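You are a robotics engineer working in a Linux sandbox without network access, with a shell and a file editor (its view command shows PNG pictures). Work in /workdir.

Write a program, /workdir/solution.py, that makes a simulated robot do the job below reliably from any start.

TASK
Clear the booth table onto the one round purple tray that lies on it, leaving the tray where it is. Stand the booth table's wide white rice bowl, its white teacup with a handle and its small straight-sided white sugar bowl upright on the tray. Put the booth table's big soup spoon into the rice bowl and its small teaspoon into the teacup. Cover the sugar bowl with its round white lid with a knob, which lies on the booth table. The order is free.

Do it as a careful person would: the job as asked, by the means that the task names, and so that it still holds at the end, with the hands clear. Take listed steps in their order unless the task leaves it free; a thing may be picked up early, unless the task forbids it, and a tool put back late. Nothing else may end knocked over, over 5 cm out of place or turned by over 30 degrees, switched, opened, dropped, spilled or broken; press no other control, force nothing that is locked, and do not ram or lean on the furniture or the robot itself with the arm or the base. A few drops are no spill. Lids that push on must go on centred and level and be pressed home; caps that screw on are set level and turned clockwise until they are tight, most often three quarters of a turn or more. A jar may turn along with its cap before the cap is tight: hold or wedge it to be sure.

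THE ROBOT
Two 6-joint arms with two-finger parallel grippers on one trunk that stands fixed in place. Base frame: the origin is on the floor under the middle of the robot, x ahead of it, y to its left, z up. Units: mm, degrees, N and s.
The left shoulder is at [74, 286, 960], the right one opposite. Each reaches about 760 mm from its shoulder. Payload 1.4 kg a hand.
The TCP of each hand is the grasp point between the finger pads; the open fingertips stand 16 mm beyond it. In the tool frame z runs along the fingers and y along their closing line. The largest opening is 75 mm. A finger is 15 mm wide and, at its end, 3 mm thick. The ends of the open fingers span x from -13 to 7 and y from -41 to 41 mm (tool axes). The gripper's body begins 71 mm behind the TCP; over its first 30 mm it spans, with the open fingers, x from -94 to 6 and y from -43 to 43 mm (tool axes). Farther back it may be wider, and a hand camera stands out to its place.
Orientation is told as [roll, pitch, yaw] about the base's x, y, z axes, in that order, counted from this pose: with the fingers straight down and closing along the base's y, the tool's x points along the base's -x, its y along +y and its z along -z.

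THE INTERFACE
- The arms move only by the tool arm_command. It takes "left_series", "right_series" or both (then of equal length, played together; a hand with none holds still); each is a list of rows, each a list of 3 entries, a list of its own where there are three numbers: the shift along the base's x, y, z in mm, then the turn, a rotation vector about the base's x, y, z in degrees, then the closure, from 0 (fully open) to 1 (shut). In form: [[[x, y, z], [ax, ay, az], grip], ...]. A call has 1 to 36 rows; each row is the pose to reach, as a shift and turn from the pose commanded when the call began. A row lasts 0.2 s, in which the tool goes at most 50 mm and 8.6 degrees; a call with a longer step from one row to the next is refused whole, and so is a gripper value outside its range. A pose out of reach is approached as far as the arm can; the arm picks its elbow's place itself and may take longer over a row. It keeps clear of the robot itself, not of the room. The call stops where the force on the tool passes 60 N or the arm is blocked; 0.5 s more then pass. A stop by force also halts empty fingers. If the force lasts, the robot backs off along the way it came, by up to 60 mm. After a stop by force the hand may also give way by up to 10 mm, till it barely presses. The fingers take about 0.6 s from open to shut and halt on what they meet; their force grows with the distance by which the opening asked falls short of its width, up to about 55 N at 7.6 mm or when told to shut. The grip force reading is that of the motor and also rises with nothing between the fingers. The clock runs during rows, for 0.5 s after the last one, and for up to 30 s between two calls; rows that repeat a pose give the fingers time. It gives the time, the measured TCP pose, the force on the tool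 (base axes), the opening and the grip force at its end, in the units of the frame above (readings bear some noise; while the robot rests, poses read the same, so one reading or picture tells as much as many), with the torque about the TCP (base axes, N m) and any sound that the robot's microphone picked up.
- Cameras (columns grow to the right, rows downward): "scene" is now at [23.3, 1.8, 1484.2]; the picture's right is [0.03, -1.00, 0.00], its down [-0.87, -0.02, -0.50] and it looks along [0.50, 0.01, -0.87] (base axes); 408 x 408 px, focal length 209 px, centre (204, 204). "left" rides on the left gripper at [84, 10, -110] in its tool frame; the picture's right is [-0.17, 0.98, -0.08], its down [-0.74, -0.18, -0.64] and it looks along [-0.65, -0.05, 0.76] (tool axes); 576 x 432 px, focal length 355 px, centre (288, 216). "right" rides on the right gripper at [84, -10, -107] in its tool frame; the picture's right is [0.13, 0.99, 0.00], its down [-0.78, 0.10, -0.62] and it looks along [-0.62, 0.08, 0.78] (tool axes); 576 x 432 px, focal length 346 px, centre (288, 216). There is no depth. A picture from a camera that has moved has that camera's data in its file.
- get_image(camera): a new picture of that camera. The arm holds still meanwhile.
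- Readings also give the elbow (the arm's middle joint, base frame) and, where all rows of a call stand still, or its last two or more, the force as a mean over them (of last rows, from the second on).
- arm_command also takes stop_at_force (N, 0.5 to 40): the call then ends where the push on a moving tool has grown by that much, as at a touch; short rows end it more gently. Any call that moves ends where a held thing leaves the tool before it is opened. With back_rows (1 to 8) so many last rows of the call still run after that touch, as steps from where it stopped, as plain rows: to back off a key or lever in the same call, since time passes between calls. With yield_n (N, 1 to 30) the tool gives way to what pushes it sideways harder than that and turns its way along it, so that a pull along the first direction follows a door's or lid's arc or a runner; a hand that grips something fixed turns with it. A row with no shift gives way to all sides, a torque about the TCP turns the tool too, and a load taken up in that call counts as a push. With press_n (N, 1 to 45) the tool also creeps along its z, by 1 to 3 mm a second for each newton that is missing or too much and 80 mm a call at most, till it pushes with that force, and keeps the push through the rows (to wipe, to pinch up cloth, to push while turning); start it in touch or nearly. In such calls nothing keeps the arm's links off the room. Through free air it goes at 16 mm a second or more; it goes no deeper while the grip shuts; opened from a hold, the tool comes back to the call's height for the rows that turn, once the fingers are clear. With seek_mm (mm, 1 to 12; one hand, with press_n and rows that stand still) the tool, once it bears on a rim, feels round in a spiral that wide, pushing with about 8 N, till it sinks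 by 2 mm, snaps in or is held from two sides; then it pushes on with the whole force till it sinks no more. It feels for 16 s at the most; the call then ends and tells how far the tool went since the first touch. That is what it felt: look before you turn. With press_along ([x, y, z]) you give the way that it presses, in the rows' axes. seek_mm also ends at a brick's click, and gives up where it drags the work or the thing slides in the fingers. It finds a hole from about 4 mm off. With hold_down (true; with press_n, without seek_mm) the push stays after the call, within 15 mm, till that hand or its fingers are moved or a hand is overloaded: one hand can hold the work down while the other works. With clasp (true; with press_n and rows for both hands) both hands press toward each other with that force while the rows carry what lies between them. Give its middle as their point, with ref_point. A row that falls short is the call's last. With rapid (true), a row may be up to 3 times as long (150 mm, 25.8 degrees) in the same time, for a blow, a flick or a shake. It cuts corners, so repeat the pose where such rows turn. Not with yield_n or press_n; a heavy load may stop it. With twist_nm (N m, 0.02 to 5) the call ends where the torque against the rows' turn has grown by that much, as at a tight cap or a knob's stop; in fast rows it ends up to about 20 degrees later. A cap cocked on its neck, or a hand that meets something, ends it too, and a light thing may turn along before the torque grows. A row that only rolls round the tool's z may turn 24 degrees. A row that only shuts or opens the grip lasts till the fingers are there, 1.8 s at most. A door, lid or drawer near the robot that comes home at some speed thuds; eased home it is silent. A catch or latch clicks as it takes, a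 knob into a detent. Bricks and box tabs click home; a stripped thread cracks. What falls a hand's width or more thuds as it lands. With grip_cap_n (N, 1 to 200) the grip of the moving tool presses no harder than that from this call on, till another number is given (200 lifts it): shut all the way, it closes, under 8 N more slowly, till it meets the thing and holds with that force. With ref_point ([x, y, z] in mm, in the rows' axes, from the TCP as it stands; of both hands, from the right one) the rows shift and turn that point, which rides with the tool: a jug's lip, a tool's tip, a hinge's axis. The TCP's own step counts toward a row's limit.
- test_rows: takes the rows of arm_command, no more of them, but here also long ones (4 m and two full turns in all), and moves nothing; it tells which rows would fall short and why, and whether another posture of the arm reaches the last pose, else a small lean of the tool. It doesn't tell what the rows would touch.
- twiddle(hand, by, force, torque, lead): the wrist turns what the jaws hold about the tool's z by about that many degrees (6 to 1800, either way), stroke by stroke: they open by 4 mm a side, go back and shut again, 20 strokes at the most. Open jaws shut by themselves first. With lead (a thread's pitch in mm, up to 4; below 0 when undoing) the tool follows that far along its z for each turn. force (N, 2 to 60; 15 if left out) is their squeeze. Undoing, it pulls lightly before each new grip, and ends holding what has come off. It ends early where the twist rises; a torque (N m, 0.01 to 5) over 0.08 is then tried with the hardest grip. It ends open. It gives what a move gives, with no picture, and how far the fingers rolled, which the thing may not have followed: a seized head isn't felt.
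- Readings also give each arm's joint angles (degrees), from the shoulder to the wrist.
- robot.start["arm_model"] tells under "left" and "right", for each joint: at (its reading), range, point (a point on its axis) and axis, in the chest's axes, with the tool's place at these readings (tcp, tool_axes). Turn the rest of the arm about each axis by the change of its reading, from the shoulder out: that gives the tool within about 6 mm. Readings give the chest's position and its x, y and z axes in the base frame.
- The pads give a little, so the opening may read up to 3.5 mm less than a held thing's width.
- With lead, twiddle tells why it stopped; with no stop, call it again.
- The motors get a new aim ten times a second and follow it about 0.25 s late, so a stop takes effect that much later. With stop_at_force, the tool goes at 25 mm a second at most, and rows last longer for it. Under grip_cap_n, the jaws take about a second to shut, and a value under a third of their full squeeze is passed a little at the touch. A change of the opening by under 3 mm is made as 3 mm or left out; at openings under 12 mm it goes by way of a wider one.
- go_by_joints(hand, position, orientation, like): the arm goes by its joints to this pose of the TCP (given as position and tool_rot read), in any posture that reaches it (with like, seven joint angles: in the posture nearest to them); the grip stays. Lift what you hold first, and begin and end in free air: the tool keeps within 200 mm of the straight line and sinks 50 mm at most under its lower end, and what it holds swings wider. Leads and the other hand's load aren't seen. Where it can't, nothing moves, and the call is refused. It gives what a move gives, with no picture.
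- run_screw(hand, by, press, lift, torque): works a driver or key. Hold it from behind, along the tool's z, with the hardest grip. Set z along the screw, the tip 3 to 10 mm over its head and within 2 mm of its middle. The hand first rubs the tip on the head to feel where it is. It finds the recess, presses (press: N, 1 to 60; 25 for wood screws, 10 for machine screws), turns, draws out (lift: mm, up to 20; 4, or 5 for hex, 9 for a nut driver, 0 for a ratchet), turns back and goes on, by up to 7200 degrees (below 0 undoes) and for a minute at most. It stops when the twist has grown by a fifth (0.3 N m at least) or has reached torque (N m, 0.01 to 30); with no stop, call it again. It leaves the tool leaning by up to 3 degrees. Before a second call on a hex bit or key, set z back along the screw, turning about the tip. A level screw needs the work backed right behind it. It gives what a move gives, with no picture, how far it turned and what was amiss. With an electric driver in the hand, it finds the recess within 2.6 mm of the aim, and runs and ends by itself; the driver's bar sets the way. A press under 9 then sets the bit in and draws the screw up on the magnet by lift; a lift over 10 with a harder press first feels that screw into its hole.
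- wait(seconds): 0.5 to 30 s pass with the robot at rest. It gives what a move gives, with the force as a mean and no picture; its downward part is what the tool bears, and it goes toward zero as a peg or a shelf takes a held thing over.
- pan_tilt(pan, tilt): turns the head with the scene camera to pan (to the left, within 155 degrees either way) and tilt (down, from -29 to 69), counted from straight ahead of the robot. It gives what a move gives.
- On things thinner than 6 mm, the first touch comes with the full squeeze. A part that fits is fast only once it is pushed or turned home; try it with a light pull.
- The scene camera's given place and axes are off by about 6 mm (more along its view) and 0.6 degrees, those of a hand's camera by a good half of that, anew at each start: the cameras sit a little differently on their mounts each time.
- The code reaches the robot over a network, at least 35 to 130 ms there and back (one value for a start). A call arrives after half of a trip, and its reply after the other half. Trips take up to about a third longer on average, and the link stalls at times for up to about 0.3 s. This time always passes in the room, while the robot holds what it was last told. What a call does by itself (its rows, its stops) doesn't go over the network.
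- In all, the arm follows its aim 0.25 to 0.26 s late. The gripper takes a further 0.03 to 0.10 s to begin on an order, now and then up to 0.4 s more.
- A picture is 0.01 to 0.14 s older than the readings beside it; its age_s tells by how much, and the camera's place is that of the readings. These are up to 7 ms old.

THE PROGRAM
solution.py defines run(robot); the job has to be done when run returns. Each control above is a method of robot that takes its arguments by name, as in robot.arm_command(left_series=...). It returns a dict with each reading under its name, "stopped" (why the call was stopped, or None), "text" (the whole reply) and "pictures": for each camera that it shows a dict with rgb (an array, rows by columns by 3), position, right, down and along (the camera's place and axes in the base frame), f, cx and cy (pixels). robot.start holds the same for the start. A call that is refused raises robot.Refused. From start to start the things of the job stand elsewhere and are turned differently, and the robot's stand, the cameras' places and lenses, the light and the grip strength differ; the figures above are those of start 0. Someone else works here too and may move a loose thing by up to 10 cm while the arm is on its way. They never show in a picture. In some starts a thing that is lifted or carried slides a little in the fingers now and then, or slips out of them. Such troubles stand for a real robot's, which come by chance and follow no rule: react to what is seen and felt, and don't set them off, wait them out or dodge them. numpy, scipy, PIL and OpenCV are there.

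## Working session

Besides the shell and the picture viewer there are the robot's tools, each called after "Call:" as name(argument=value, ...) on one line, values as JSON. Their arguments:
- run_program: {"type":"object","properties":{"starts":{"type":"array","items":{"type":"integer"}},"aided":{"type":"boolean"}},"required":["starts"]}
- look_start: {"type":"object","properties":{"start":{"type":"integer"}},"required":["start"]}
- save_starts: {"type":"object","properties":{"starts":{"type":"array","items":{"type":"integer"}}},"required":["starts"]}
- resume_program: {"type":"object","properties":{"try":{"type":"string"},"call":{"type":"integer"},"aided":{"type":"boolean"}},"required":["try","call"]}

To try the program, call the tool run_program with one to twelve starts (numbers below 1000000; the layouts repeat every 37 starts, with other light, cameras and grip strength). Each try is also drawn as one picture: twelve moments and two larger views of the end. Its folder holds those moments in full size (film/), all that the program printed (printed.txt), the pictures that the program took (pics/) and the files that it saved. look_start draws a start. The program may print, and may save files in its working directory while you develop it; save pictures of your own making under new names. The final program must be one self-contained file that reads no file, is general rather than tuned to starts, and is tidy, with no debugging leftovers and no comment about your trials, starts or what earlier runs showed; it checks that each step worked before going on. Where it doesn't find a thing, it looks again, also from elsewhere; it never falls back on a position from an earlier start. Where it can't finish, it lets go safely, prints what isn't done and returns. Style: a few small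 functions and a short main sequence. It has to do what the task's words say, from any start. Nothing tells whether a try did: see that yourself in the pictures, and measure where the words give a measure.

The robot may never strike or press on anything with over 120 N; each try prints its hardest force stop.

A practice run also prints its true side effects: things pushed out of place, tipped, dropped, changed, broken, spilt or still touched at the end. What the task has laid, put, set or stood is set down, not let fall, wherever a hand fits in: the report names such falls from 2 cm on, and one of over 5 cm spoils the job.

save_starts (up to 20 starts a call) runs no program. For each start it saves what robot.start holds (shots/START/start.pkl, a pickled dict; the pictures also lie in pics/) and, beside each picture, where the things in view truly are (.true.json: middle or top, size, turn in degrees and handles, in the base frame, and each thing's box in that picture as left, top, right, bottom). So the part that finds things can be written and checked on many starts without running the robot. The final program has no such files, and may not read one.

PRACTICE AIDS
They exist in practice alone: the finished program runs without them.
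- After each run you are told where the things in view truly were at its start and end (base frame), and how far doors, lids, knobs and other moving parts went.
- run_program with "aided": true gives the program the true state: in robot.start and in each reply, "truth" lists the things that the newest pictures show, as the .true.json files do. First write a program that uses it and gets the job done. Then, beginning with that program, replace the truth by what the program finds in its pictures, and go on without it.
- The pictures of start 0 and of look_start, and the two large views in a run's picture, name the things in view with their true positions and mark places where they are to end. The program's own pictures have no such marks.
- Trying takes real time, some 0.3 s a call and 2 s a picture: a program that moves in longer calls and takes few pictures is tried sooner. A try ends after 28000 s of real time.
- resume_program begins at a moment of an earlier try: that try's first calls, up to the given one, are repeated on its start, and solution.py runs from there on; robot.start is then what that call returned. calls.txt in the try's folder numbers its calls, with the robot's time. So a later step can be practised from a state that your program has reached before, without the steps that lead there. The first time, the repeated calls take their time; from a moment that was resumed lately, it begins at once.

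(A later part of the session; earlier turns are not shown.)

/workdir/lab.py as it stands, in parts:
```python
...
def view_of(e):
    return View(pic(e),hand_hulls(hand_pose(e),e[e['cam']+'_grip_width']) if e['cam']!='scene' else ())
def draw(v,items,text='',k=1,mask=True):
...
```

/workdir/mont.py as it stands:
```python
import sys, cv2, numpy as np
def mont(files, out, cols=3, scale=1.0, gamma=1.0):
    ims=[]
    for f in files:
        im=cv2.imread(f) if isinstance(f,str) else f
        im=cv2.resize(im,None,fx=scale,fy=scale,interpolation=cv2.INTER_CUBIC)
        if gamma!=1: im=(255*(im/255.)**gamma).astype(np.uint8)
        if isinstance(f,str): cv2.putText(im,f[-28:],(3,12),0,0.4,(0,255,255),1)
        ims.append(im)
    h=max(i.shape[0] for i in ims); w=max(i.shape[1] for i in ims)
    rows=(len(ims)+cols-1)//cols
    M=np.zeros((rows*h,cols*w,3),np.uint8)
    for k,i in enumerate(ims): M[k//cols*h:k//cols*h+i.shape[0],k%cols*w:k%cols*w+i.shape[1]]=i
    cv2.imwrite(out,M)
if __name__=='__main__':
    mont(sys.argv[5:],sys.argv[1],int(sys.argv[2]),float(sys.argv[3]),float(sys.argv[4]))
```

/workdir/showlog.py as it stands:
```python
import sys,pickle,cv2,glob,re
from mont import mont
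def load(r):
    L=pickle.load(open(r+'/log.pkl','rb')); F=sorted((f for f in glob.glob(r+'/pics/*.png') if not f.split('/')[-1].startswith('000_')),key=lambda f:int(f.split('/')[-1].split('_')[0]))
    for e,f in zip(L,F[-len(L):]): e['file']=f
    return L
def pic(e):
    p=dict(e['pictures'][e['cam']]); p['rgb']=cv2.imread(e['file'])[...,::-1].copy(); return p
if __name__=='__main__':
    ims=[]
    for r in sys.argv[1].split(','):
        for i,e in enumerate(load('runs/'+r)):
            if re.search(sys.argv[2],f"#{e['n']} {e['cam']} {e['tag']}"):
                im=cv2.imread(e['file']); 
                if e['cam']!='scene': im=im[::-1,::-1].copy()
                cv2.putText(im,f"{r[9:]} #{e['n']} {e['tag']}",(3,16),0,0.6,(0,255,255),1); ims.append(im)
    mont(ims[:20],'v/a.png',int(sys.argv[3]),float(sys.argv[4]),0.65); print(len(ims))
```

```bash
cd /workdir && cat src/e_job.py
```

```text
# ---------------------------------------------------------------- looking about

class Booth:
    """The robot, its arms, what it knows of the table and how far it has got."""

    def __init__(self, robot):
        self.robot, self.world, self.done, self.tries = robot, World(), set(), Counter()
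        self.facing = robot.start["head pan, tilt"][0]
        self.arms = {hand: Arm(robot, hand) for hand in SHOULDERS}
        self.arm, self.overview = self.arms["right"], None

    def park(self, arm):
        """Lifts an arm out of the way of the head's view and of the other arm."""
        side = np.sign(SHOULDERS[arm.hand][1])
        toward = max(side * self.facing, 0)
        way = np.clip(self.facing + side * (70 + toward), -135, 135)
        rest = tool(SHOULDERS[arm.hand] + (370 + 2 * toward) * level_vector(way) + 120 * UP, way, 0, 30)
        if apart(arm.aim, rest) > 30:
            self.arm = arm
            arm.travel(self.world, rest)

    def use(self, hand):
        """Parks all arms but the named one."""
        for arm in self.arms.values():
            if arm.hand != hand:
                self.park(arm)
        self.arm = self.arms.get(hand, self.arm)
        return self.arm


def work_area(world, step):
    """Points at the table's height round the tray that a hand can reach."""
    points = grid(place(world.poses["tray"]), 760, step)
    return points[np.min([norm((points - shoulder)[:, :2]) for shoulder in SHOULDERS.values()], 0) < 760]


def bare_places(world):
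    """The places beside the tray that lie between things on the table, and so on the table too."""
    ring = level_vector(np.arange(0, 360, 45.0))
    corners = np.vstack([place(pose) + ring * getattr(SHAPES[name], "radius", 15) for name, pose in world.poses.items()])
    points = work_area(world, 50)
    inside = spatial.Delaunay(np.vstack([corners, world.bare])[:, :2]).find_simplex(points[:, :2], tol=0.01) >= 0
    return points[inside & (norm(points - place(world.poses["tray"])) > 260)]


def survey(booth):
    """Looks from the head for the tray, the open dishes and whatever has no known place."""
    world = booth.world
    booth.use(None)
    for pan, tilt in ((0, 60), (0, 50), (40, 55), (-40, 55)):
        booth.robot.pan_tilt(pan=booth.facing + pan, tilt=tilt)
        picture = booth.robot.get_image(camera="scene")["pictures"]["scene"]
        booth.overview = View(picture, [hull for arm in booth.arms.values() for hull in arm.hulls()])
        score, tray = find_tray(booth.overview)
        if score > LEAST_SPOT:
            break
    else:
        raise Failed("the tray is not in sight")
    world.shift(place(tray) - place(world.poses.setdefault("tray", tray)))
    spot_dishes(booth)
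    world.poses.update(share_spots(booth, [name for name in HOMES if name not in world.poses]))
    world.bare = bare_places(world)


def share_spots(booth, names):
    """The poses of those of the things that the head's picture shows, no two at one spot."""
    points = work_area(booth.world, 5)
    options = [likely_spots(booth.overview, booth.world, name, points, 3) + [(LEAST_SPOT, None)] for name in names]

    def worth(choice):
        poses = [pose for _, pose in choice if pose is not None]
        return sum(score for score, _ in choice) - sum(apart(a, b) < 50 for a, b in itertools.combinations(poses, 2))

    best = max(itertools.product(*options), key=worth)
    for name, (score, pose) in zip(names, best): note("survey", name, score, pose)
    return {name: pose for name, (_, pose) in zip(names, best) if pose is not None}


def spot_dishes(booth):
    """Notes where the open dishes are and which of them stand on the tray's floor."""
    world = booth.world
    names = [dish for name, dish in HOMES.items() if not world.is_raised(name)]
    before = {name: world.poses.pop(name, np.eye(4)) for name in names}
    booth.done -= set(names)
    for name, pose in share_spots(booth, names).items():
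        out = apart(pose, world.poses["tray"])
        world.poses[name] = frame(place(pose) + TRAY_FLOOR * UP * (out < SHAPES["tray"].rim), "Z", heading(before[name][:3, 0]))
        if out < TRAY_FLAT:
            booth.done.add(name)


def look(booth, point, hands=tuple(SHOULDERS), like=None):
    """A picture of a point from the hand that sees it best, if possible turned like the given pose."""
    arms = [booth.arms[hand] for hand in hands]
    for arm in arms:
        arm.opening = arm.opening and MAX_OPENING
    plans = {arm.hand: plan_look(booth.world, arm.hand, arm.sight, arm.balls(), point, like) for arm in arms}
    hand = min(plans, key=lambda hand: plans[hand][0] + 0.2 * (hand != booth.arm.hand))
    if not np.isfinite(plans[hand][0]):
        raise Failed("no hand can look there")
    arm = booth.use(hand)
    arm.travel(booth.world, plans[hand][1])
    return arm.view()


def sighted(view, name, near, reach, turn=180, leeway=1.0):
    """The pose of a thing that has to be in a hand's picture."""
    score, pose = find(view, name, near, reach, turn)
    note("observe", name, score, pose, view)
    if score < leeway * LEAST_SCORE[name]:
        raise Failed("the %s is not where it was" % name)
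    return pose


def observe(world, view, name, reach, leeway=1.0):
    """Finds a round thing at rest in a hand's picture and brings the world in line; gives how far it was off."""
    known = world.poses[name]
    shift = top_of(name, sighted(view, name, known, reach, leeway=leeway)) - top_of(name, known)
    world.shift(shift if norm(shift[:2]) < 28 or name == "tray" else shift * UP)
    world.poses[name] = shifted(known, shift)
    return norm(shift[:2])


def inspect(booth, name, hands=tuple(SHOULDERS), like=None):
    """Looks at a resting thing from above and notes its pose."""
    world = booth.world
    view = look(booth, top_of(name, world.poses[name]), hands, like)
    if name in SPOONS:
        pose = sighted(view, name, shifted(world.poses[name], (world.table - world.poses[name][2, 3]) * UP), 60)
        world.poses[name] = frame(place(pose), "Z", heading(pose[:3, 0]))
    else:
        observe(world, view, name, 60)
    if name == "teacup":
        score, world.poses[name] = turn_by_handle(view, world.poses[name])
        note("handle", name, score, world.poses[name])


def places_to_try(booth, name):
    """Where a thing was, the likely spots in the head's picture, and then those in wide pictures from the hands."""
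    world = booth.world
    if name in world.poses:
        yield world.poses[name]
    yield from (pose for _, pose in likely_spots(booth.overview, world, name, work_area(world, 5), 3))
    for out, swing in ((270, 0), (400, 45), (400, -45), (650, 30), (650, -30), (600, 0)):
        middle = out * level_vector(heading(place(world.poses["tray"])) + swing) + world.table * UP
        with suppress(Failed):
            view = look(booth, middle + 120 * UP)
            yield from (pose for score, pose in likely_spots(view, world, name, grid(middle, 260, 5), 2) if score > 0.25)


def locate(booth, name):
    """Has a hand look at one place after another till it sees the thing."""
    world = booth.world
    for pose in places_to_try(booth, name):
        world.poses[name] = pose
        with suppress(Failed):
            inspect(booth, name)
            others = [other for other in world.poses if other not in (name, "tray", HOMES.get(name))]
            if all(apart(world.poses[name], world.poses[other]) > 40 for other in others):
                return
        del world.poses[name]
    booth.tries[name] += MAX_TRIES // 2
    raise Failed("the %s is nowhere to be seen" % name)


def sight_goal(booth, move):
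    """The goal as the moving hand sees it, by the tray or dish that the thing goes to."""
    world, base = booth.world, HOMES.get(move.name, "tray")
    offset = place(move.goal) - place(world.poses[base])
    point = top_of(base, world.poses[base]) + (0.6 * offset if base == "tray" else 0)
    observe(world, look(booth, point, [move.hand], move.goal @ move.hold), base, 36)
    return shifted(move.goal, place(world.poses[base]) + offset - place(move.goal))


# ---------------------------------------------------------------- taking and leaving

def reach_round(world, arm, move):
    """Lines the fingers up over a rim or the lid's knob; gives the tool pose in which they grip it."""
    observe(world, arm.view(), move.name, 27, CLOSE_UP)
    arm.ease(shifted(world.poses[move.name] @ move.grasp, 28 * UP))
    if observe(world, arm.view(), move.name, 15, CLOSE_UP) > 14:
        raise Failed("the %s has moved" % move.name)
    return world.poses[move.name] @ move.grasp


def reach_spoon(world, arm, move):
    """Lines the fingers up over a handle and feels for the table; gives the tool pose in which they grip it."""
    view, known = arm.view(), world.poses[move.name]
    pinch = carried(move.hold, np.array([(-3, 0, 10)]))
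    seen, expected = carried(np.array([sighted(view, move.name, known, 24, 10, 0.55), known]), pinch)[:, 0] - view.eye
    grasp = shifted(known @ move.grasp, seen * expected[2] / seen[2] - expected)
    if not arm.touch_down(grasp, 28):
        raise Failed("the fingers did not meet the table at the %s" % move.name)
    grasp[2, 3] = arm.pose[2, 3] + 1
    return grasp


def take(booth, move):
    """Brings the open fingers round a thing, grips it and lifts it."""
    world, arm, name = booth.world, booth.arm, move.name
    arm.move, arm.opening = move, GRASP_OPENING
    arm.travel(world, shifted(world.poses[name] @ move.grasp, (25 if name in SPOONS else 36) * UP))
    grasp = (reach_spoon if name in SPOONS else reach_round)(world, arm, move)
    arm.ease(grasp)
    arm.grip(0)
    note("gripped %.1f" % arm.width, name, 0, arm.pose @ np.linalg.inv(move.hold))
    if not arm.holds():
        raise Failed("the fingers missed the %s" % name)
    world.poses[name] = grasp @ np.linalg.inv(move.hold)
    arm.ease(shifted(grasp, 28 * UP))


def true_hold(arm, view, name, hold):
    """The hold on a round thing as the picture shows it."""
    pinch = carried(hold, np.array([(-3.0, 0.0, 8.0)]))[0]
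    score, pose = find_tipped(view, name, arm.pose @ np.linalg.inv(hold), pinch, 6)
    note("held", name, score, pose, view)
    return np.linalg.inv(pose) @ arm.pose if score > CLOSE_UP * LEAST_SCORE[name] else hold


def leaving_pose(arm, hold, goal, near):
    """The tool pose, about as near is turned, that brings the held thing's foot to the goal and as level as can be."""
    hangs = near @ np.linalg.inv(hold)
    tilt = tilt_between(hangs, goal)
    for most in (12.0, 8.0, 4.0, 0.0):
        pose = stepped(hangs, place(goal) - place(hangs), unit(tilt) * min(norm(tilt), most)) @ hold
        if np.isfinite(strain(arm.hand, shifted(pose, 15 * UP))):
            break
    return pose


def set_down(booth, move, goal):
    """Stands or lays the held thing on the tray or the table."""
    arm, target = booth.arm, goal @ move.hold
    arm.travel(booth.world, shifted(target, 42 * UP))
    if move.name not in SPOONS:
        target = leaving_pose(arm, true_hold(arm, arm.view(), move.name, move.hold), goal, target)
    arm.ease(shifted(target, 28 * UP))
    if not arm.touch_down(target, 28):
        raise Failed("the %s met nothing to stand on" % move.name)
    booth.world.poses[move.name] = goal
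    note("down", move.name, 0, arm.pose @ np.linalg.inv(move.hold))
    arm.ease(shifted(arm.pose, 0.5 * UP))
    arm.let_go(40 * UP)


def put_in(booth, move, goal):
    """Lowers the held spoon into its dish, leaves it leaning on the rim and sees that it is there."""
    world, arm, dish = booth.world, booth.arm, HOMES[move.name]
    target = goal @ move.hold
    arm.travel(world, shifted(target, 70 * UP))
    note("goal", move.name, 0, goal)
    arm.settle(shifted(target, 50 * UP))
    arm.ease(shifted(target, 22 * UP))
    touched = arm.touch_down(target, 16)
    note("down %s" % touched, move.name, 0, arm.pose @ np.linalg.inv(move.hold), arm.view())
    world.poses[move.name] = goal
    arm.let_go(-40 * arm.pose[:3, 2])
    view = look(booth, top_of(dish, world.poses[dish]))
    del world.poses[move.name]
    observe(world, view, dish, 36)
    score, pose = find_inside(view, move.name, world.poses[dish])
    note("inside", move.name, score, pose, view)
    if score < 0.85 * LEAST_SCORE[move.name]:
        raise Failed("the %s is not in the %s" % (move.name, dish))
    world.poses[move.name] = pose


def line_up_lid(arm, move, bowl):
    """Brings the held lid over the sugar bowl's rim, both in one picture; gives the bowl's pose and the tool's at the seat."""
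    hold = move.hold
    for first, height in ((True, 34), (False, 13)):
        view = arm.view()
        hold = true_hold(arm, view, "lid", hold)
        view.hide(carried(arm.pose @ np.linalg.inv(hold), lid_hull()))
        seen = sighted(view, "sugar bowl", bowl, 27 if first else 9, leeway=CLOSE_UP)
        if not first:
            seen = shifted(bowl, top_of("sugar bowl", seen) - top_of("sugar bowl", bowl))
        score, bowl = fit(view, "sugar bowl", seen, (1, 1, 1, 0.4, 0.4, 0))
        note("under", "sugar bowl", score, bowl, view)
        target = leaving_pose(arm, hold, bowl @ frame(LID_SEAT * UP), move.goal @ move.hold)
        target = shifted(target, (arm.pose - target)[2, 3] * (bowl[:3, 2] - UP))
        arm.settle(shifted(target, height * UP))
    return bowl, target


def put_on(booth, move, goal):
    """Sets the held lid on the sugar bowl, jiggles it into the rim and sees that it lies there."""
    world, arm = booth.world, booth.arm
    arm.travel(world, shifted(goal @ move.hold, 48 * UP))
    bowl, target = line_up_lid(arm, move, shifted(goal, -LID_SEAT * UP))
    lid_at(arm, target)
    arm.ease(shifted(target, 3 * UP), 0.1)
    lid_at(arm, target)
    for aside in [0 * UP, *3.5 * level_vector(np.arange(0, 360, 60.0)), 0 * UP]:
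        arm.ease(shifted(target, aside + np.clip((arm.pose - target)[2, 3] - 4, -7, 0) * UP), 0.1)
        lid_at(arm, target)
    world.shift(place(bowl) - place(world.poses["sugar bowl"]))
    world.poses["lid"] = frame(place(bowl) + LID_SEAT * UP)
    arm.let_go(28 * UP)
    view = arm.view()
    score, lid = find_tipped(view, "lid", bowl @ frame(LID_SEAT * UP), SHAPES["lid"].height * UP, 15)
    rise = np.linalg.inv(bowl @ frame(LID_SEAT * UP)) @ lid
    gape = rise[2, 3] + SHAPES["lid"].rim * norm(rise[2, :2])
    note("seated", "lid", score, lid, view)
    say("   lid gape %.1f score %.2f" % (gape, score), place(rise), np.subtract(SPY.show("lid")[0], SPY.show("sugar bowl")[0]) if SPY.T else "")
    if score < CLOSE_UP * LEAST_SCORE["lid"] or gape > 4:
        raise Failed("the lid does not lie in the sugar bowl's rim")


def carry_out(booth, move):
    """Looks at the thing and at its goal with the hand that moves it, takes it and leaves it."""
    world, name, planned = booth.world, move.name, booth.world.poses[move.name]
    goal = sight_goal(booth, move) if move.final and name not in SPOONS and not world.is_raised(name) else None
    inspect(booth, name, [move.hand], planned @ move.grasp)
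    if apart(planned, world.poses[name]) > 40 or norm(turn_between(planned, world.poses[name])) > 25:
        raise Failed("the %s has moved" % name)
    take(booth, move)
    if goal is None:
        goal = shifted(move.goal, place(world.poses[name] @ move.hold) - place(planned @ move.grasp))
    if name in DISHES or not move.final:
        set_down(booth, move, goal)
    elif name in SPOONS:
        put_in(booth, move, sight_goal(booth, move))
    else:
        put_on(booth, move, goal)


def recover(booth):
    """After a step has failed: puts back what the hand still holds, else lowers it where it is, and lifts the hand."""
    world, arm = booth.world, booth.arm
    world.failed.append(arm.bound_for)
    with suppress(Failed):
        if arm.holds():
            set_down(booth, arm.move, world.poses[arm.move.name])
    with suppress(Failed):
        if arm.holds():
            arm.touch_down(arm.pose, arm.pose[2, 3] - world.table)
    with suppress(Failed):
        arm.let_go(30 * UP)


# ---------------------------------------------------------------- the job

def next_move(booth):
    """The next move that the job needs, or None: the dishes first, then the lid and the spoons."""
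    world = booth.world
    left = [name for name in JOB if name not in booth.done and booth.tries[name] < MAX_TRIES
            and (name in DISHES or HOMES[name] in booth.done)]
    dishes = [name for name in left if name in DISHES]
    if not left:
        return None
    if not dishes:
        locate(booth, left[0])
        return plan_move(world, left[0], *seats_in(left[0], world.poses[HOMES[left[0]]]))
    for name in dishes:
        if name not in world.poses or (name == "teacup" and not booth.tries):
            locate(booth, name)
    return plan_dish(world, dishes)


def step(booth):
    """Looks the table over and moves one thing; tells whether there was any to move."""
    survey(booth)
    move = next_move(booth)
    if move is None:
        return False
    booth.tries[move.name] += 1
    say("MOVE", move.name, move.hand, "%.1f" % move.cost, "" if move.final else "RELAY", tool_angles(booth.world.poses[move.name] @ move.grasp), tool_angles(move.goal @ move.hold))
    if not np.isfinite(move.cost):
        raise Failed("no hand can move the %s" % move.name)
    carry_out(booth, move)
    if move.final and move.name in HOMES:
        booth.done.add(move.name)
    return True


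def run(robot):
    booth = Booth(robot)
    for _ in range(MAX_STEPS):
        try:
            if not step(booth):
                break
        except Failed as trouble:
            say("Trouble:", trouble)
            recover(booth)
    for name in JOB:
        if name not in booth.done:
            print("Not done: the %s is not %s the %s." % (name, "in" if name in SPOONS else "on", HOMES.get(name, "tray")))
```

```bash
cd /workdir && for s in 0 2 3 9; do echo == $s; grep -E "observe|gripped|Trouble|MOVE" runs/017_start$s/trace.txt | cut -c1-150 | sed 's/tilt \[[^]]*\]//' | head -60; done | head -190
```

```text
== 0
#   6 observe teacup 0.82 [ 350.6 -111.6  788.1] yaw 0  ([350.0, -115.0, 780.0], 103.0, 0, [749.0, 811.0])
# 6 MOVE teacup right 0.7  [73.5  5.  28. ] [-15.   5.  28.]
#   8 observe tray 0.61 [751.  -39.5 778.8] yaw -0  ([746.0, -49.0, 764.0], 61.0, 0, [749.0, 778.0])
#   10 observe teacup 0.81 [ 358.7 -119.1  785. ] yaw 104  ([350.0, -115.0, 780.0], 103.0, 0, [749.0, 811.0])
#   12 observe teacup 0.72 [ 357.5 -123.9  781.5] yaw 104  ([350.0, -115.0, 780.0], 103.0, 0, [749.0, 811.0])
#   14 observe teacup 0.66 [ 356.5 -124.6  781.8] yaw 104  ([350.0, -115.0, 780.0], 103.0, 0, [749.0, 811.0])
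#   16 gripped 4.6 teacup 0.00 [ 352.8 -125.7  780.3] yaw 103  ([349.0, -118.0, 782.0], 107.0, 2, [748.0, 816.0])
# 29 MOVE rice bowl left 1.0  [-105.   18.   35.] [-75.  18.  35.]
#   31 observe tray 0.52 [744.2 -45.7 761.1] yaw -0  ([746.0, -49.0, 764.0], 61.0, 0, [749.0, 778.0])
#   33 observe rice bowl 0.76 [ 498.5 -198.4  783.1] yaw -0  ([500.0, -204.0, 779.0], -30.0, 0, [749.0, 809.0])
#   35 observe rice bowl 0.41 [ 459.9 -187.5  768.8] yaw 0  ([465.0, -164.0, 779.0], -30.0, 0, [749.0, 810.0])
#   37 observe rice bowl 0.42 [ 448.2 -181.7  775. ] yaw 0  ([448.0, -169.0, 779.0], -32.0, 0, [749.0, 810.0])
# 37 Trouble: the rice bowl has moved
# 42 MOVE rice bowl left 0.9  [-60.  18.  35.] [-75.  18.  35.]
#   44 observe tray 0.49 [745.3 -43.8 762.1] yaw -0  ([746.0, -49.0, 764.0], 61.0, 0, [749.0, 778.0])
#   46 observe rice bowl 0.75 [ 435.5 -164.3  782.8] yaw -0  ([439.0, -171.0, 779.0], -36.0, 0, [749.0, 810.0])
#   48 observe rice bowl 0.51 [ 435.2 -173.2  775.6] yaw 0  ([439.0, -171.0, 779.0], -36.0, 0, [749.0, 810.0])
#   50 observe rice bowl 0.31 [ 426.5 -163.3  781.5] yaw -0  ([439.0, -171.0, 779.0], -36.0, 0, [749.0, 810.0])
# 50 Trouble: the rice bowl is not where it was
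# 55 MOVE rice bowl left 1.1  [ 60. -18. -25.] [ 90. -18. -25.]
#   57 observe tray 0.49 [743.9 -54.  768.6] yaw -0  ([746.0, -49.0, 764.0], 61.0, 0, [749.0, 778.0])
#   59 observe rice bowl 0.70 [ 430.3 -173.3  792.9] yaw -0  ([439.0, -171.0, 779.0], -36.0, 0, [749.0, 810.0])
#   61 observe rice bowl 0.62 [ 433.2 -170.9  787.3] yaw -0  ([439.0, -171.0, 779.0], -36.0, 0, [749.0, 810.0])
#   63 observe rice bowl 0.58 [ 438.  -169.3  786.1] yaw -0  ([439.0, -171.0, 779.0], -36.0, 0, [749.0, 810.0])
#   65 gripped 6.8 rice bowl 0.00 [ 437.7 -168.7  784.2] yaw -0  ([436.0, -171.0, 781.0], -37.0, 3, [748.0, 814.0])
# 78 MOVE sugar bowl right 1.5  [ 90. -10.  48.] [ -0. -10.  48.]
#   80 observe tray 0.43 [745.9 -40.7 778.1] yaw 0  ([746.0, -49.0, 764.0], 61.0, 0, [749.0, 778.0])
#   82 observe sugar bowl 0.78 [448.   40.1 793.7] yaw -0  ([444.0, 28.0, 782.0], 61.0, 0, [749.0, 814.0])
#   84 observe sugar bowl 0.69 [449.   34.8 788.9] yaw -0  ([444.0, 28.0, 782.0], 61.0, 0, [749.0, 814.0])
#   86 observe sugar bowl 0.63 [447.1  36.1 788.9] yaw -0  ([444.0, 28.0, 782.0], 61.0, 0, [749.0, 814.0])
#   88 gripped 8.1 sugar bowl 0.00 [442.2  35.5 788. ] yaw 0  ([445.0, 22.0, 784.0], 72.0, 3, [748.0, 819.0])
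#   102 observe lid 0.77 [ 601.3 -342.8  775.8] yaw -0  ([596.0, -339.0, 768.0], 43.0, 0, [750.0, 786.0])
# 102 MOVE lid right 1.8  [60.  0. 50.] [15.  0. 50.]
#   104 observe sugar bowl 0.74 [ 704.4 -168.4  799.2] yaw -90  ([699.0, -173.0, 786.0], -20.0, 0, [753.0, 818.0])
#   106 observe lid 0.72 [ 602.6 -345.6  777.4] yaw 0  ([596.0, -339.0, 768.0], 43.0, 0, [750.0, 786.0])
#   108 observe lid 0.65 [ 599.7 -344.6  770.3] yaw 0  ([596.0, -339.0, 768.0], 43.0, 0, [750.0, 786.0])
#   110 observe lid 0.65 [ 597.8 -345.5  770.4] yaw 0  ([596.0, -339.0, 768.0], 43.0, 0, [750.0, 786.0])
#   112 gripped 18.6 lid 0.00 [ 600.9 -343.4  774.1] yaw 0  ([601.0, -338.0, 768.0], 44.0, 1, [750.0, 787.0])
#   115 observe sugar bowl 0.64 [ 701.7 -171.2  798.2] yaw -45  ([699.0, -173.0, 786.0], -20.0, 0, [753.0, 818.0])
#   120 observe sugar bowl 0.63 [ 699.6 -172.9  800.7] yaw -45  ([699.0, -173.0, 786.0], -20.0, 0, [753.0, 818.0])
#   141 observe teaspoon 0.49 [259.3 208.4 754.8] yaw -172  ([264.0, 190.0, 757.0], -174.0, 0, [749.0, 764.0])
# 141 MOVE teaspoon left 1.9  [  7.7   0.  -14. ] [-81.8  25.8  47.1]
#   144 observe teaspoon 0.50 [256.3 187.6 758.9] yaw -171  ([264.0, 190.0, 757.0], -174.0, 0, [749.0, 764.0])
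#   146 observe teaspoon 0.41 [260.2 189.2 754.6] yaw -172  ([264.0, 190.0, 757.0], -174.0, 0, [749.0, 764.0])
#   155 gripped 6.5 teaspoon 0.00 [257.1 189.  758.4] yaw -171  ([264.0, 190.0, 757.0], -174.0, 0, [749.0, 764.0])
#   158 observe teacup 0.69 [612.2 -60.4 786.9] yaw 15  ([625.0, -65.0, 784.0], 19.0, 0, [753.0, 815.0])
#   176 observe teacup 0.85 [614.2 -63.3 790.6] yaw 15  ([626.0, -63.0, 784.0], 19.0, 0, [753.0, 815.0])
#   181 observe soup spoon 0.54 [542.8 266.6 764.8] yaw -129  ([543.0, 274.0, 759.0], -132.0, 0, [749.0, 768.0])
# 181 MOVE soup spoon left 2.0  [50.5  0.  10. ] [ 45.2 -35.4  54.7]
#   183 observe soup spoon 0.60 [540.  268.1 760.9] yaw -129  ([543.0, 274.0, 759.0], -132.0, 0, [749.0, 768.0])
#   185 observe soup spoon 0.46 [547.1 271.  756.5] yaw -129  ([543.0, 274.0, 759.0], -132.0, 0, [749.0, 768.0])
#   193 gripped 8.9 soup spoon 0.00 [545.1 268.1 760. ] yaw -129  ([543.0, 273.0, 759.0], -133.0, 1, [749.0, 768.0])
#   196 observe rice bowl 0.67 [680.   56.  791.1] yaw 30  ([683.0, 63.0, 783.0], -8.0, 0, [753.0, 813.0])
#   212 observe rice bowl 0.82 [680.7  67.5 790.3] yaw 30  ([681.0, 62.0, 783.0], -7.0, 0, [753.0, 813.0])
== 2
#   6 observe teacup 0.79 [334.5 -94.5 796.1] yaw 0  ([342.0, -109.0, 783.0], -46.0, 0, [752.0, 814.0])
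# 6 MOVE sugar bowl right 0.8  [-30.  10.  35.] [15. 10. 35.]
#   8 observe tray 0.63 [ 768.5 -107.4  769.7] yaw 0  ([772.0, -111.0, 766.0], 21.0, 0, [752.0, 781.0])
#   10 observe sugar bowl 0.82 [405.1  15.7 794.7] yaw -0  ([411.0, 6.0, 785.0], 30.0, 0, [752.0, 817.0])
#   12 observe sugar bowl 0.65 [404.3  15.9 786.5] yaw -0  ([411.0, 6.0, 785.0], 30.0, 0, [752.0, 817.0])
#   14 observe sugar bowl 0.59 [404.5  14.4 786.5] yaw -0  ([411.0, 6.0, 785.0], 30.0, 0, [752.0, 817.0])
#   16 gripped 6.8 sugar bowl 0.00 [402.4  10.7 783. ] yaw -0  ([404.0, 10.0, 786.0], 19.0, 3, [751.0, 821.0])
# 30 MOVE rice bowl left 1.6  [-90.  18.  48.] [-60.  18.  48.]
#   32 observe tray 0.47 [ 769.8 -107.1  756.5] yaw -0  ([772.0, -111.0, 766.0], 21.0, 0, [752.0, 781.0])
#   34 observe rice bowl 0.62 [ 490.9 -237.5  774.2] yaw -0  ([496.0, -242.0, 782.0], 135.0, 0, [752.0, 812.0])
#   36 observe rice bowl 0.45 [ 490.7 -256.2  771.2] yaw 0  ([496.0, -242.0, 782.0], 135.0, 0, [752.0, 812.0])
#   38 observe rice bowl 0.55 [ 488.5 -239.6  774. ] yaw -0  ([496.0, -242.0, 782.0], 135.0, 0, [752.0, 812.0])
# 38 Trouble: the rice bowl has moved
# 43 MOVE rice bowl right 2.2  [45. 18. 48.] [-30.  18.  48.]
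#   45 observe tray 0.64 [ 767.3 -105.4  767.2] yaw 0  ([772.0, -111.0, 766.0], 21.0, 0, [752.0, 781.0])
#   47 observe rice bowl 0.76 [ 492.9 -239.2  789.4] yaw 0  ([496.0, -242.0, 782.0], 135.0, 0, [752.0, 812.0])
#   49 observe rice bowl 0.62 [ 491.  -242.5  791.4] yaw 0  ([496.0, -242.0, 782.0], 135.0, 0, [752.0, 812.0])
#   51 observe rice bowl 0.41 [ 484.7 -251.7  806. ] yaw -0  ([496.0, -242.0, 782.0], 135.0, 0, [752.0, 812.0])
#   53 gripped 2.5 rice bowl 0.00 [ 485.5 -249.2  805.1] yaw 0  ([482.0, -244.0, 782.0], 146.0, 1, [751.0, 813.0])
# 67 MOVE teacup right 1.9  [102.   5.  48.] [-15.   5.  48.]
#   69 observe tray 0.50 [ 780.  -104.8  772.4] yaw 0  ([772.0, -111.0, 766.0], 21.0, 0, [752.0, 781.0])
#   71 observe teacup 0.81 [327.7 -98.4 791.1] yaw -48  ([342.0, -109.0, 783.0], -46.0, 0, [752.0, 814.0])
#   73 observe teacup 0.69 [ 327.  -104.5  790.7] yaw -48  ([342.0, -109.0, 783.0], -46.0, 0, [752.0, 814.0])
#   75 observe teacup 0.48 [ 330.7 -109.1  797.3] yaw -48  ([342.0, -109.0, 783.0], -46.0, 0, [752.0, 814.0])
#   77 gripped 4.7 teacup 0.00 [ 326.6 -106.5  795.4] yaw -48  ([339.0, -111.0, 783.0], -41.0, 1, [751.0, 816.0])
#   92 observe lid 0.75 [ 606.2 -382.3  782.2] yaw -0  ([599.0, -382.0, 771.0], 39.0, 0, [753.0, 789.0])
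# 92 MOVE lid right 1.0  [45.  0. 40.] [15.  0. 40.]
#   94 observe sugar bowl 0.79 [ 636.9 -132.6  796.7] yaw 45  ([642.0, -142.0, 789.0], 65.0, 0, [756.0, 821.0])
#   96 observe lid 0.71 [ 598.1 -381.7  773.1] yaw -0  ([599.0, -382.0, 771.0], 39.0, 0, [753.0, 789.0])
#   98 observe lid 0.68 [ 593.4 -384.8  776.7] yaw 0  ([599.0, -382.0, 771.0], 39.0, 0, [753.0, 789.0])
#   100 observe lid 0.69 [ 593.3 -386.2  776.9] yaw 0  ([599.0, -382.0, 771.0], 39.0, 0, [753.0, 789.0])
#   102 gripped 19.1 lid 0.00 [ 591.7 -385.3  776. ] yaw -0  ([596.0, -379.0, 771.0], 39.0, 0, [753.0, 789.0])
#   105 observe sugar bowl 0.70 [ 636.1 -133.2  795.2] yaw -30  ([642.0, -142.0, 789.0], 65.0, 0, [756.0, 821.0])
#   110 observe sugar bowl 0.64 [ 638.1 -135.8  796.6] yaw -30  ([642.0, -142.0, 789.0], 65.0, 0, [756.0, 821.0])
#   131 observe teaspoon 0.43 [185.7 202.7 742.4] yaw 149  ([198.0, 188.0, 759.0], 153.0, 0, [752.0, 766.0])
# 131 MOVE teaspoon right 4.5  [-31.3   0.  -40. ] [-66.2  32.2  28.7]
#   133 observe teaspoon 0.44 [182.1 195.5 744.7] yaw 151  ([198.0, 188.0, 759.0], 153.0, 0, [752.0, 766.0])
#   135 observe teaspoon 0.40 [182.7 199.7 730.7] yaw 150  ([198.0, 188.0, 759.0], 153.0, 0, [752.0, 766.0])
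#   139 gripped 6.5 teaspoon 0.00 [182.9 196.7 767.7] yaw 151  ([198.0, 188.0, 759.0], 152.0, 0, [752.0, 766.0])
#   142 observe teacup 0.52 [ 740.4 -228.6  796. ] yaw -165  ([724.0, -233.0, 787.0], -161.0, 0, [756.0, 818.0])
#   156 observe teacup 0.80 [ 737.3 -226.6  800.6] yaw -165  ([724.0, -233.0, 787.0], -161.0, 0, [756.0, 818.0])
#   161 observe soup spoon 0.61 [599.6 236.1 750.1] yaw 67  ([606.0, 233.0, 761.0], 64.0, 0, [752.0, 771.0])
# 161 MOVE soup spoon left 3.4  [-112.8    0.   -14. ] [ 45.2 -45.2  40.5]
#   163 observe soup spoon 0.58 [599.  237.2 744.5] yaw 67  ([606.0, 233.0, 761.0], 64.0, 0, [752.0, 771.0])
#   165 observe soup spoon 0.53 [592.7 231.3 744.2] yaw 68  ([606.0, 233.0, 761.0], 64.0, 0, [752.0, 771.0])
#   171 gripped 9.7 soup spoon 0.00 [593.  232.3 758.3] yaw 67  ([605.0, 233.0, 761.0], 63.0, 0, [752.0, 771.0])
# 173 Trouble: the left arm stopped: stopped in row 6 (left hand): the held thing left the tool; the commanded pose is now the measured one
#   180 observe soup spoon 0.43 [584.1 209.9 743.7] yaw 65  ([590.0, 207.0, 762.0], 64.0, 17, [745.0, 778.0])
# 180 MOVE soup spoon left 3.1  [-114.5    0.     0. ] [-90.2  45.2  54.5]
#   182 observe soup spoon 0.44 [582.1 211.8 742.9] yaw 66  ([590.0, 207.0, 762.0], 64.0, 17, [745.0, 778.0])
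#   184 observe soup spoon 0.50 [575.5 204.2 747.1] yaw 65  ([590.0, 207.0, 762.0], 64.0, 17, [745.0, 778.0])
#   189 gripped 10.1 soup spoon 0.00 [572.6 202.2 756.6] yaw 66  ([587.0, 208.0, 762.0], 63.0, 17, [745.0, 778.0])
#   192 observe rice bowl 0.58 [705.1   0.4 779.6] yaw -75  ([708.0, -1.0, 786.0], 72.0, 0, [756.0, 816.0])
#   205 observe rice bowl 0.73 [705.2   1.4 776.2] yaw -75  ([709.0, 0.0, 786.0], 72.0, 0, [756.0, 816.0])
== 3
#   6 observe teacup 0.81 [308.4  71.7 795.4] yaw -0  ([329.0, 55.0, 791.0], 5.0, 0, [760.0, 822.0])
# 6 MOVE sugar bowl right 1.1  [30. 10. 42.] [30. 10. 42.]
#   8 observe tray 0.56 [757.4  11.3 785.5] yaw -0  ([753.0, 6.0, 774.0], 53.0, 0, [760.0, 788.0])
#   10 observe sugar bowl 0.79 [ 530.5 -155.8  800.2] yaw -0  ([524.0, -163.0, 792.0], -126.0, 0, [760.0, 825.0])
#   12 observe sugar bowl 0.70 [ 525.3 -160.3  800.1] yaw -0  ([524.0, -163.0, 792.0], -126.0, 0, [760.0, 825.0])
#   14 observe sugar bowl 0.59 [ 526.7 -160.6  800.4] yaw -0  ([524.0, -163.0, 792.0], -126.0, 0, [760.0, 825.0])
#   16 gripped 7.3 sugar bowl 0.00 [ 522.8 -162.6  797.8] yaw 0  ([521.0, -164.0, 793.0], -130.0, 1, [759.0, 826.0])
# 29 MOVE rice bowl left 0.5  [-0. 18. 28.] [-60.  18.  28.]
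#   31 observe tray 0.51 [754.8  11.9 758.8] yaw -0  ([753.0, 6.0, 774.0], 53.0, 0, [760.0, 788.0])
#   33 observe rice bowl 0.76 [423.4 206.3 788.6] yaw 0  ([431.0, 197.0, 790.0], 12.0, 0, [760.0, 820.0])
#   35 observe rice bowl 0.53 [429.1 202.4 786.6] yaw 0  ([431.0, 197.0, 790.0], 12.0, 0, [760.0, 820.0])
#   37 observe rice bowl 0.52 [429.4 201.9 786.8] yaw 0  ([431.0, 197.0, 790.0], 12.0, 0, [760.0, 820.0])
#   39 gripped 9.9 rice bowl 0.00 [427.6 203.  784. ] yaw 0  ([427.0, 202.0, 794.0], 16.0, 5, [757.0, 831.0])
# 52 MOVE teacup right 2.0  [34.5  5.  48. ] [-0.  5. 48.]
#   54 observe tray 0.39 [776.6   7.8 775.8] yaw -0  ([753.0, 6.0, 774.0], 53.0, 0, [760.0, 788.0])
#   56 observe teacup 0.76 [313.   69.6 799.7] yaw 4  ([329.0, 55.0, 791.0], 5.0, 0, [760.0, 822.0])
#   58 observe teacup 0.60 [312.6  63.6 803.4] yaw 6  ([329.0, 55.0, 791.0], 5.0, 0, [760.0, 822.0])
#   60 observe teacup 0.49 [308.1  56.9 817.7] yaw 6  ([329.0, 55.0, 791.0], 5.0, 0, [760.0, 822.0])
#   62 gripped 2.2 teacup 0.00 [311.9  60.4 819.9] yaw 6  ([330.0, 54.0, 792.0], 10.0, 2, [758.0, 825.0])
#   77 observe lid 0.73 [ 643.9 -255.   786.2] yaw 0  ([636.0, -262.0, 778.0], 48.0, 0, [760.0, 796.0])
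# 77 MOVE lid right 1.4  [30.  0. 45.] [30.  0. 45.]
#   79 observe sugar bowl 0.78 [623.5 -20.9 810.5] yaw -0  ([620.0, -30.0, 796.0], -130.0, 0, [764.0, 829.0])
#   81 observe lid 0.71 [ 643.9 -261.2  787.4] yaw -0  ([636.0, -262.0, 778.0], 48.0, 0, [760.0, 796.0])
#   83 observe lid 0.73 [ 639.1 -263.7  787.1] yaw -0  ([636.0, -262.0, 778.0], 48.0, 0, [760.0, 796.0])
#   85 observe lid 0.68 [ 638.7 -264.3  787.3] yaw -0  ([636.0, -262.0, 778.0], 48.0, 0, [760.0, 796.0])
#   87 gripped 18.3 lid 0.00 [ 638.8 -264.4  788.9] yaw 0  ([637.0, -262.0, 778.0], 49.0, 0, [760.0, 796.0])
#   90 observe sugar bowl 0.68 [620.2 -23.2 807.9] yaw -0  ([620.0, -30.0, 796.0], -130.0, 0, [764.0, 829.0])
#   95 observe sugar bowl 0.65 [621.2 -25.4 809.1] yaw -0  ([620.0, -30.0, 796.0], -130.0, 0, [764.0, 829.0])
#   116 observe teaspoon 0.48 [252.1 208.8 751.7] yaw 16  ([260.0, 193.0, 767.0], 17.0, 0, [760.0, 774.0])
# 116 MOVE teaspoon left 6.5 RELAY [ 15.9   0.  -40. ] [-60.  -0. -40.]
#   119 observe teaspoon 0.54 [250.1 189.4 754.5] yaw 18  ([260.0, 193.0, 767.0], 17.0, 0, [760.0, 774.0])
#   121 observe teaspoon 0.41 [253.2 191.6 757. ] yaw 17  ([260.0, 193.0, 767.0], 17.0, 0, [760.0, 774.0])
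#   125 gripped 7.2 teaspoon 0.00 [252.9 190.1 779.2] yaw 18  ([260.0, 192.0, 771.0], 18.0, 8, [757.0, 786.0])
#   140 observe teaspoon 0.52 [279.1  67.1 753.2] yaw -60  ([289.0, 70.0, 767.0], -60.0, 5, [759.0, 775.0])
# 140 MOVE teaspoon right 2.4  [120.4   0.   20. ] [-3.1  9.2 73. ]
#   143 observe teaspoon 0.36 [266.6 104.3 744.8] yaw -65  ([289.0, 70.0, 767.0], -60.0, 5, [759.0, 775.0])
# 143 Trouble: the teaspoon is not where it was
#   150 observe teaspoon 0.51 [290.9  80.5 748.3] yaw -62  ([289.0, 70.0, 767.0], -60.0, 5, [759.0, 775.0])
# 150 MOVE teaspoon right 2.5  [118.2   0.   30. ] [-3.1  9.2 83. ]
#   152 observe teaspoon 0.50 [273.8  87.2 748.9] yaw -61  ([289.0, 70.0, 767.0], -60.0, 5, [759.0, 775.0])
#   154 observe teaspoon 0.45 [266.8 102.4 752.5] yaw -62  ([289.0, 70.0, 767.0], -60.0, 5, [759.0, 775.0])
#   157 gripped 0.0 teaspoon 0.00 [262.6 114.7 779.8] yaw -60  ([289.0, 70.0, 767.0], -60.0, 5, [759.0, 775.0])
# 157 Trouble: the fingers missed the teaspoon
#   164 observe teaspoon 0.44 [284.9  88.6 749. ] yaw -60  ([289.0, 70.0, 767.0], -60.0, 5, [759.0, 775.0])
# 164 MOVE teaspoon right 2.9  [119.9   0.    0. ] [ 51.8 -25.8  61.1]
#   166 observe teaspoon 0.53 [272.3  91.  753.9] yaw -61  ([289.0, 70.0, 767.0], -60.0, 5, [759.0, 775.0])
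# 167 Trouble: the right arm stopped: it fell short
#   174 observe teaspoon 0.46 [293.   77.7 743.1] yaw -61  ([289.0, 70.0, 767.0], -60.0, 5, [759.0, 775.0])
# 174 MOVE teaspoon right 4.3  [118.9   0.   30. ] [-3.1  9.2 83. ]
#   176 observe teaspoon 0.37 [265.8 107.8 750.7] yaw -66  ([289.0, 70.0, 767.0], -60.0, 5, [759.0, 775.0])
# 176 Trouble: the teaspoon is not where it was
#   183 observe teaspoon 0.47 [291.2  79.  747.6] yaw -61  ([289.0, 70.0, 767.0], -60.0, 5, [759.0, 775.0])
# 183 MOVE teaspoon right 4.3  [118.8   0.   30. ] [-3.1  9.2 83. ]
#   185 observe teaspoon 0.38 [279.1 102.4 748.6] yaw -60  ([289.0, 70.0, 767.0], -60.0, 5, [759.0, 775.0])
# 185 Trouble: the teaspoon is not where it was
#   192 observe soup spoon 0.53 [508.6 339.4 750. ] yaw 33  ([504.0, 328.0, 769.0], 32.0, 0, [760.0, 778.0])
# 192 MOVE soup spoon left 1.7  [33.2  0.  10. ] [-119.8   35.4  -34.7]
#   194 observe soup spoon 0.55 [505.7 332.4 752.4] yaw 33  ([504.0, 328.0, 769.0], 32.0, 0, [760.0, 778.0])
#   196 observe soup spoon 0.47 [507.1 329.1 747.1] yaw 34  ([504.0, 328.0, 769.0], 32.0, 0, [760.0, 778.0])
#   201 gripped 9.4 soup spoon 0.00 [502.9 327.4 768.1] yaw 33  ([504.0, 329.0, 769.0], 32.0, 1, [760.0, 779.0])
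== 9
#   6 observe teacup 0.79 [469.4 259.5 789.1] yaw 0  ([475.0, 266.0, 786.0], 47.0, 0, [755.0, 817.0])
# 6 MOVE teacup left 0.1  [48.  5. 10.] [-0.  5. 10.]
#   8 observe tray 0.57 [655.2 555.9 766.4] yaw 0  ([653.0, 551.0, 769.0], 78.0, 0, [755.0, 784.0])
#   10 observe teacup 0.79 [469.1 261.2 784.6] yaw 48  ([475.0, 266.0, 786.0], 47.0, 0, [755.0, 817.0])
#   12 observe teacup 0.57 [470.2 259.5 786.4] yaw 47  ([475.0, 266.0, 786.0], 47.0, 0, [755.0, 817.0])
#   14 observe teacup 0.51 [470.4 259.3 786.3] yaw 47  ([475.0, 266.0, 786.0], 47.0, 0, [755.0, 817.0])
#   16 gripped 4.7 teacup 0.00 [466.5 259.7 786.2] yaw 47  ([478.0, 268.0, 787.0], 42.0, 2, [753.0, 820.0])
# 31 MOVE rice bowl left 0.2  [ 90. -18. -12.] [135. -18. -12.]
#   33 observe tray 0.40 [649.3 557.6 760.9] yaw -0  ([653.0, 551.0, 769.0], 78.0, 0, [755.0, 784.0])
#   35 observe rice bowl 0.69 [631.9 249.  783.3] yaw -0  ([631.0, 247.0, 785.0], 89.0, 0, [755.0, 815.0])
#   37 observe rice bowl 0.52 [632.5 248.1 784.3] yaw 0  ([631.0, 247.0, 785.0], 89.0, 0, [755.0, 815.0])
#   39 observe rice bowl 0.53 [633.4 248.  782.5] yaw 0  ([631.0, 247.0, 785.0], 89.0, 0, [755.0, 815.0])
#   41 gripped 9.1 rice bowl 0.00 [627.3 248.6 777.1] yaw 0  ([630.0, 247.0, 795.0], 88.0, 15, [747.0, 842.0])
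# 54 MOVE sugar bowl left 0.5  [-60. -10.  28.] [ 15. -10.  28.]
#   56 observe tray 0.50 [657.1 554.  768.4] yaw 0  ([653.0, 551.0, 769.0], 78.0, 0, [755.0, 784.0])
#   58 observe sugar bowl 0.73 [310.2 341.7 788.1] yaw -0  ([310.0, 340.0, 788.0], -12.0, 0, [755.0, 820.0])
#   60 observe sugar bowl 0.66 [309.8 337.2 786.6] yaw 0  ([310.0, 340.0, 788.0], -12.0, 0, [755.0, 820.0])
#   62 observe sugar bowl 0.64 [309.9 335.6 786.7] yaw 0  ([310.0, 340.0, 788.0], -12.0, 0, [755.0, 820.0])
```

```bash
cd /workdir && cat sl.py lab.py t_round.py; ls runs/017_start2/pics | head -30
```

```text
from lab import *
ims=[]
for r in sys.argv[1].split(','):
  for r in sorted(glob.glob('runs/'+r)):
    for e in load(r):
        if re.search(sys.argv[2],f"#{e['n']} {e['cam']} {e['tag']}"):
            k=float(sys.argv[4]); im=draw(view_of(e),[(n,P,(0,255,0) if n!='lid' else (0,0,255)) for n,P,s,w in e['found']],'',k,False)
            cv2.putText(im,f"{r[14:]} #{e['n']} {e['tag']}",(3,14),0,0.5,(0,255,255),1); ims.append(im)
mont(ims[:24],'v/a.png',int(sys.argv[3])); print(len(ims))
import os
os.environ['OMP_NUM_THREADS']=os.environ['OPENBLAS_NUM_THREADS']='1'
import sys,time,glob,re
exec(''.join(open('src/%s.py'%f).read() for f in ('a_head','b_plan','c_arm','d_see','dev')))
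from showlog import load,pic
from mont import mont
def hand_pose(e,h=None):
    h=h or e['cam']; return frame(e[h+'_position'],'xyz',*e[h+'_tool_rot'])@tool((0,0,0),0,0,0)
def view_of(e):
    return View(pic(e),hand_hulls(hand_pose(e),e[e['cam']+'_grip_width']) if e['cam']!='scene' else ())
def draw(v,items,text='',k=1,mask=True):
    im=(255*np.clip((v.rgb[...,::-1]-4)/np.percentile(v.rgb,99.5),0,1)**0.65).astype(np.uint8).copy()
    if mask: im[(cv2.dilate(v.shown,np.ones((2,2)))>v.shown)]=(255,0,255)
    im=cv2.resize(im,None,fx=k,fy=k,interpolation=cv2.INTER_CUBIC)
    for n,P,col in items:
        o=outline_in(v,n,P,1,0) if isinstance(n,str) else n; p=carried(P,o[:,:3]); t=o[:,3:6]@P[:3,:3].T; p=p+o[:,6:7]*unit(np.cross(p-v.eye,t))
        for a,b in (v.pixels(p)+0.5)*k-0.5:
            if abs(a)<5000 and abs(b)<5000: cv2.circle(im,(int(round(a*16)),int(round(b*16))),20,col,-1,cv2.LINE_AA,4)
    if v.light.shape[0]!=v.light.shape[1]: im=im[::-1,::-1].copy()
    cv2.putText(im,text,(3,18),0,0.65,(0,255,255),2); return im
def tilt(P): return np.degrees(np.arccos(min(P[2,2],1)))
RUNS=sorted(glob.glob('runs/008_*'),key=lambda r:int(r.split('start')[1]))
def zoom(v,items,text,k=3,half=(110,100)):
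    im=draw(v,items,'',k,False); c=v.pixels(np.mean([top_of(n,P) for n,P,_ in items],0)[None])[0]
    c=(np.array(v.light.shape[::-1])-c)*k; im=cv2.copyMakeBorder(im,600,600,600,600,0); x,y=(c+600).astype(int)
    im=im[y-half[1]*k:y+half[1]*k,x-half[0]*k:x+half[0]*k].copy(); cv2.putText(im,text,(3,18),0,0.65,(0,255,255),2); return im
from lab import *
ims=[]; rng=np.random.default_rng(0); A={}
for r in sorted(glob.glob('runs/'+sys.argv[1])):
    for e in load(r):
        for n,P,s,w in e['found']:
            if re.search(sys.argv[2],n) and e['cam']!='scene' and w=='observe':
                v=view_of(e); T=true_pose(n,e['T'][n],0); d=v.eye-top_of(n,T); far=norm(d)>230
                if apart(P,T)>45: continue
                t=time.time(); N=frame(place(P)+rng.normal(0,5,3)); sc,Q=find(v,n,N,60 if far else 27)
                err=top_of(n,Q)-top_of(n,T); A.setdefault((n,far),[]).append(err@unit(d))
                print(r[9:],e['n'],n,'%.2f -> %.2f'%(s,sc),'d %.0f el %.0f'%(norm(d),np.degrees(np.arcsin(unit(d)[2]))),top_of(n,P)-top_of(n,T),'->',err,'tilt',tilt_between(np.eye(4),Q)[:2],'%.1fs'%(time.time()-t))
                if not far: ims.append((sc,draw(v,[(n,Q,(0,255,0))],f"{r[14:]} {e['n']} {sc:.2f}")))
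for k,a in A.items(): print(k,len(a),'toward eye %.1f +- %.1f'%(np.mean(a),np.std(a)))
mont([i for s,i in sorted(ims,key=lambda a:a[0])[:12]],sys.argv[3],4,0.8)
000_left.json
000_left.png
000_right.json
000_right.png
000_scene.json
000_scene.png
005_scene.json
005_scene.png
008_right.json
008_right.png
011_right.json
011_right.png
013_right.json
013_right.png
016_right.json
016_right.png
018_right.json
018_right.png
025_right.json
025_right.png
039_scene.json
039_scene.png
042_left.json
042_left.png
044_left.json
044_left.png
047_left.json
047_left.png
049_left.json
049_left.png
```

```bash
cd /workdir && cat > t_pick.py <<'E'
from lab import *
ims=[]
for a in sys.argv[1].split(','):
    r,ns=a.split(':'); ns=[int(n) for n in ns.split('+')]
    for e in load('runs/'+r):
        if e['n'] in ns:
            k=float(sys.argv[3]); im=draw(view_of(e),[(n,P,(0,255,0) if n!='lid' else (0,0,255)) for n,P,s,w in e['found']],'',k,True)
            cv2.putText(im,f"{r[4:]} #{e['n']} {e['tag']}",(3,14),0,0.5,(0,255,255),1); ims.append(im)
mont(ims[:24],'v/a.png',int(sys.argv[2])); print(len(ims))
E
python3 t_pick.py 017_start0:48+50,017_start2:36+38+49+51+75,017_start3:58+60 3 1
```

```text
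9
```

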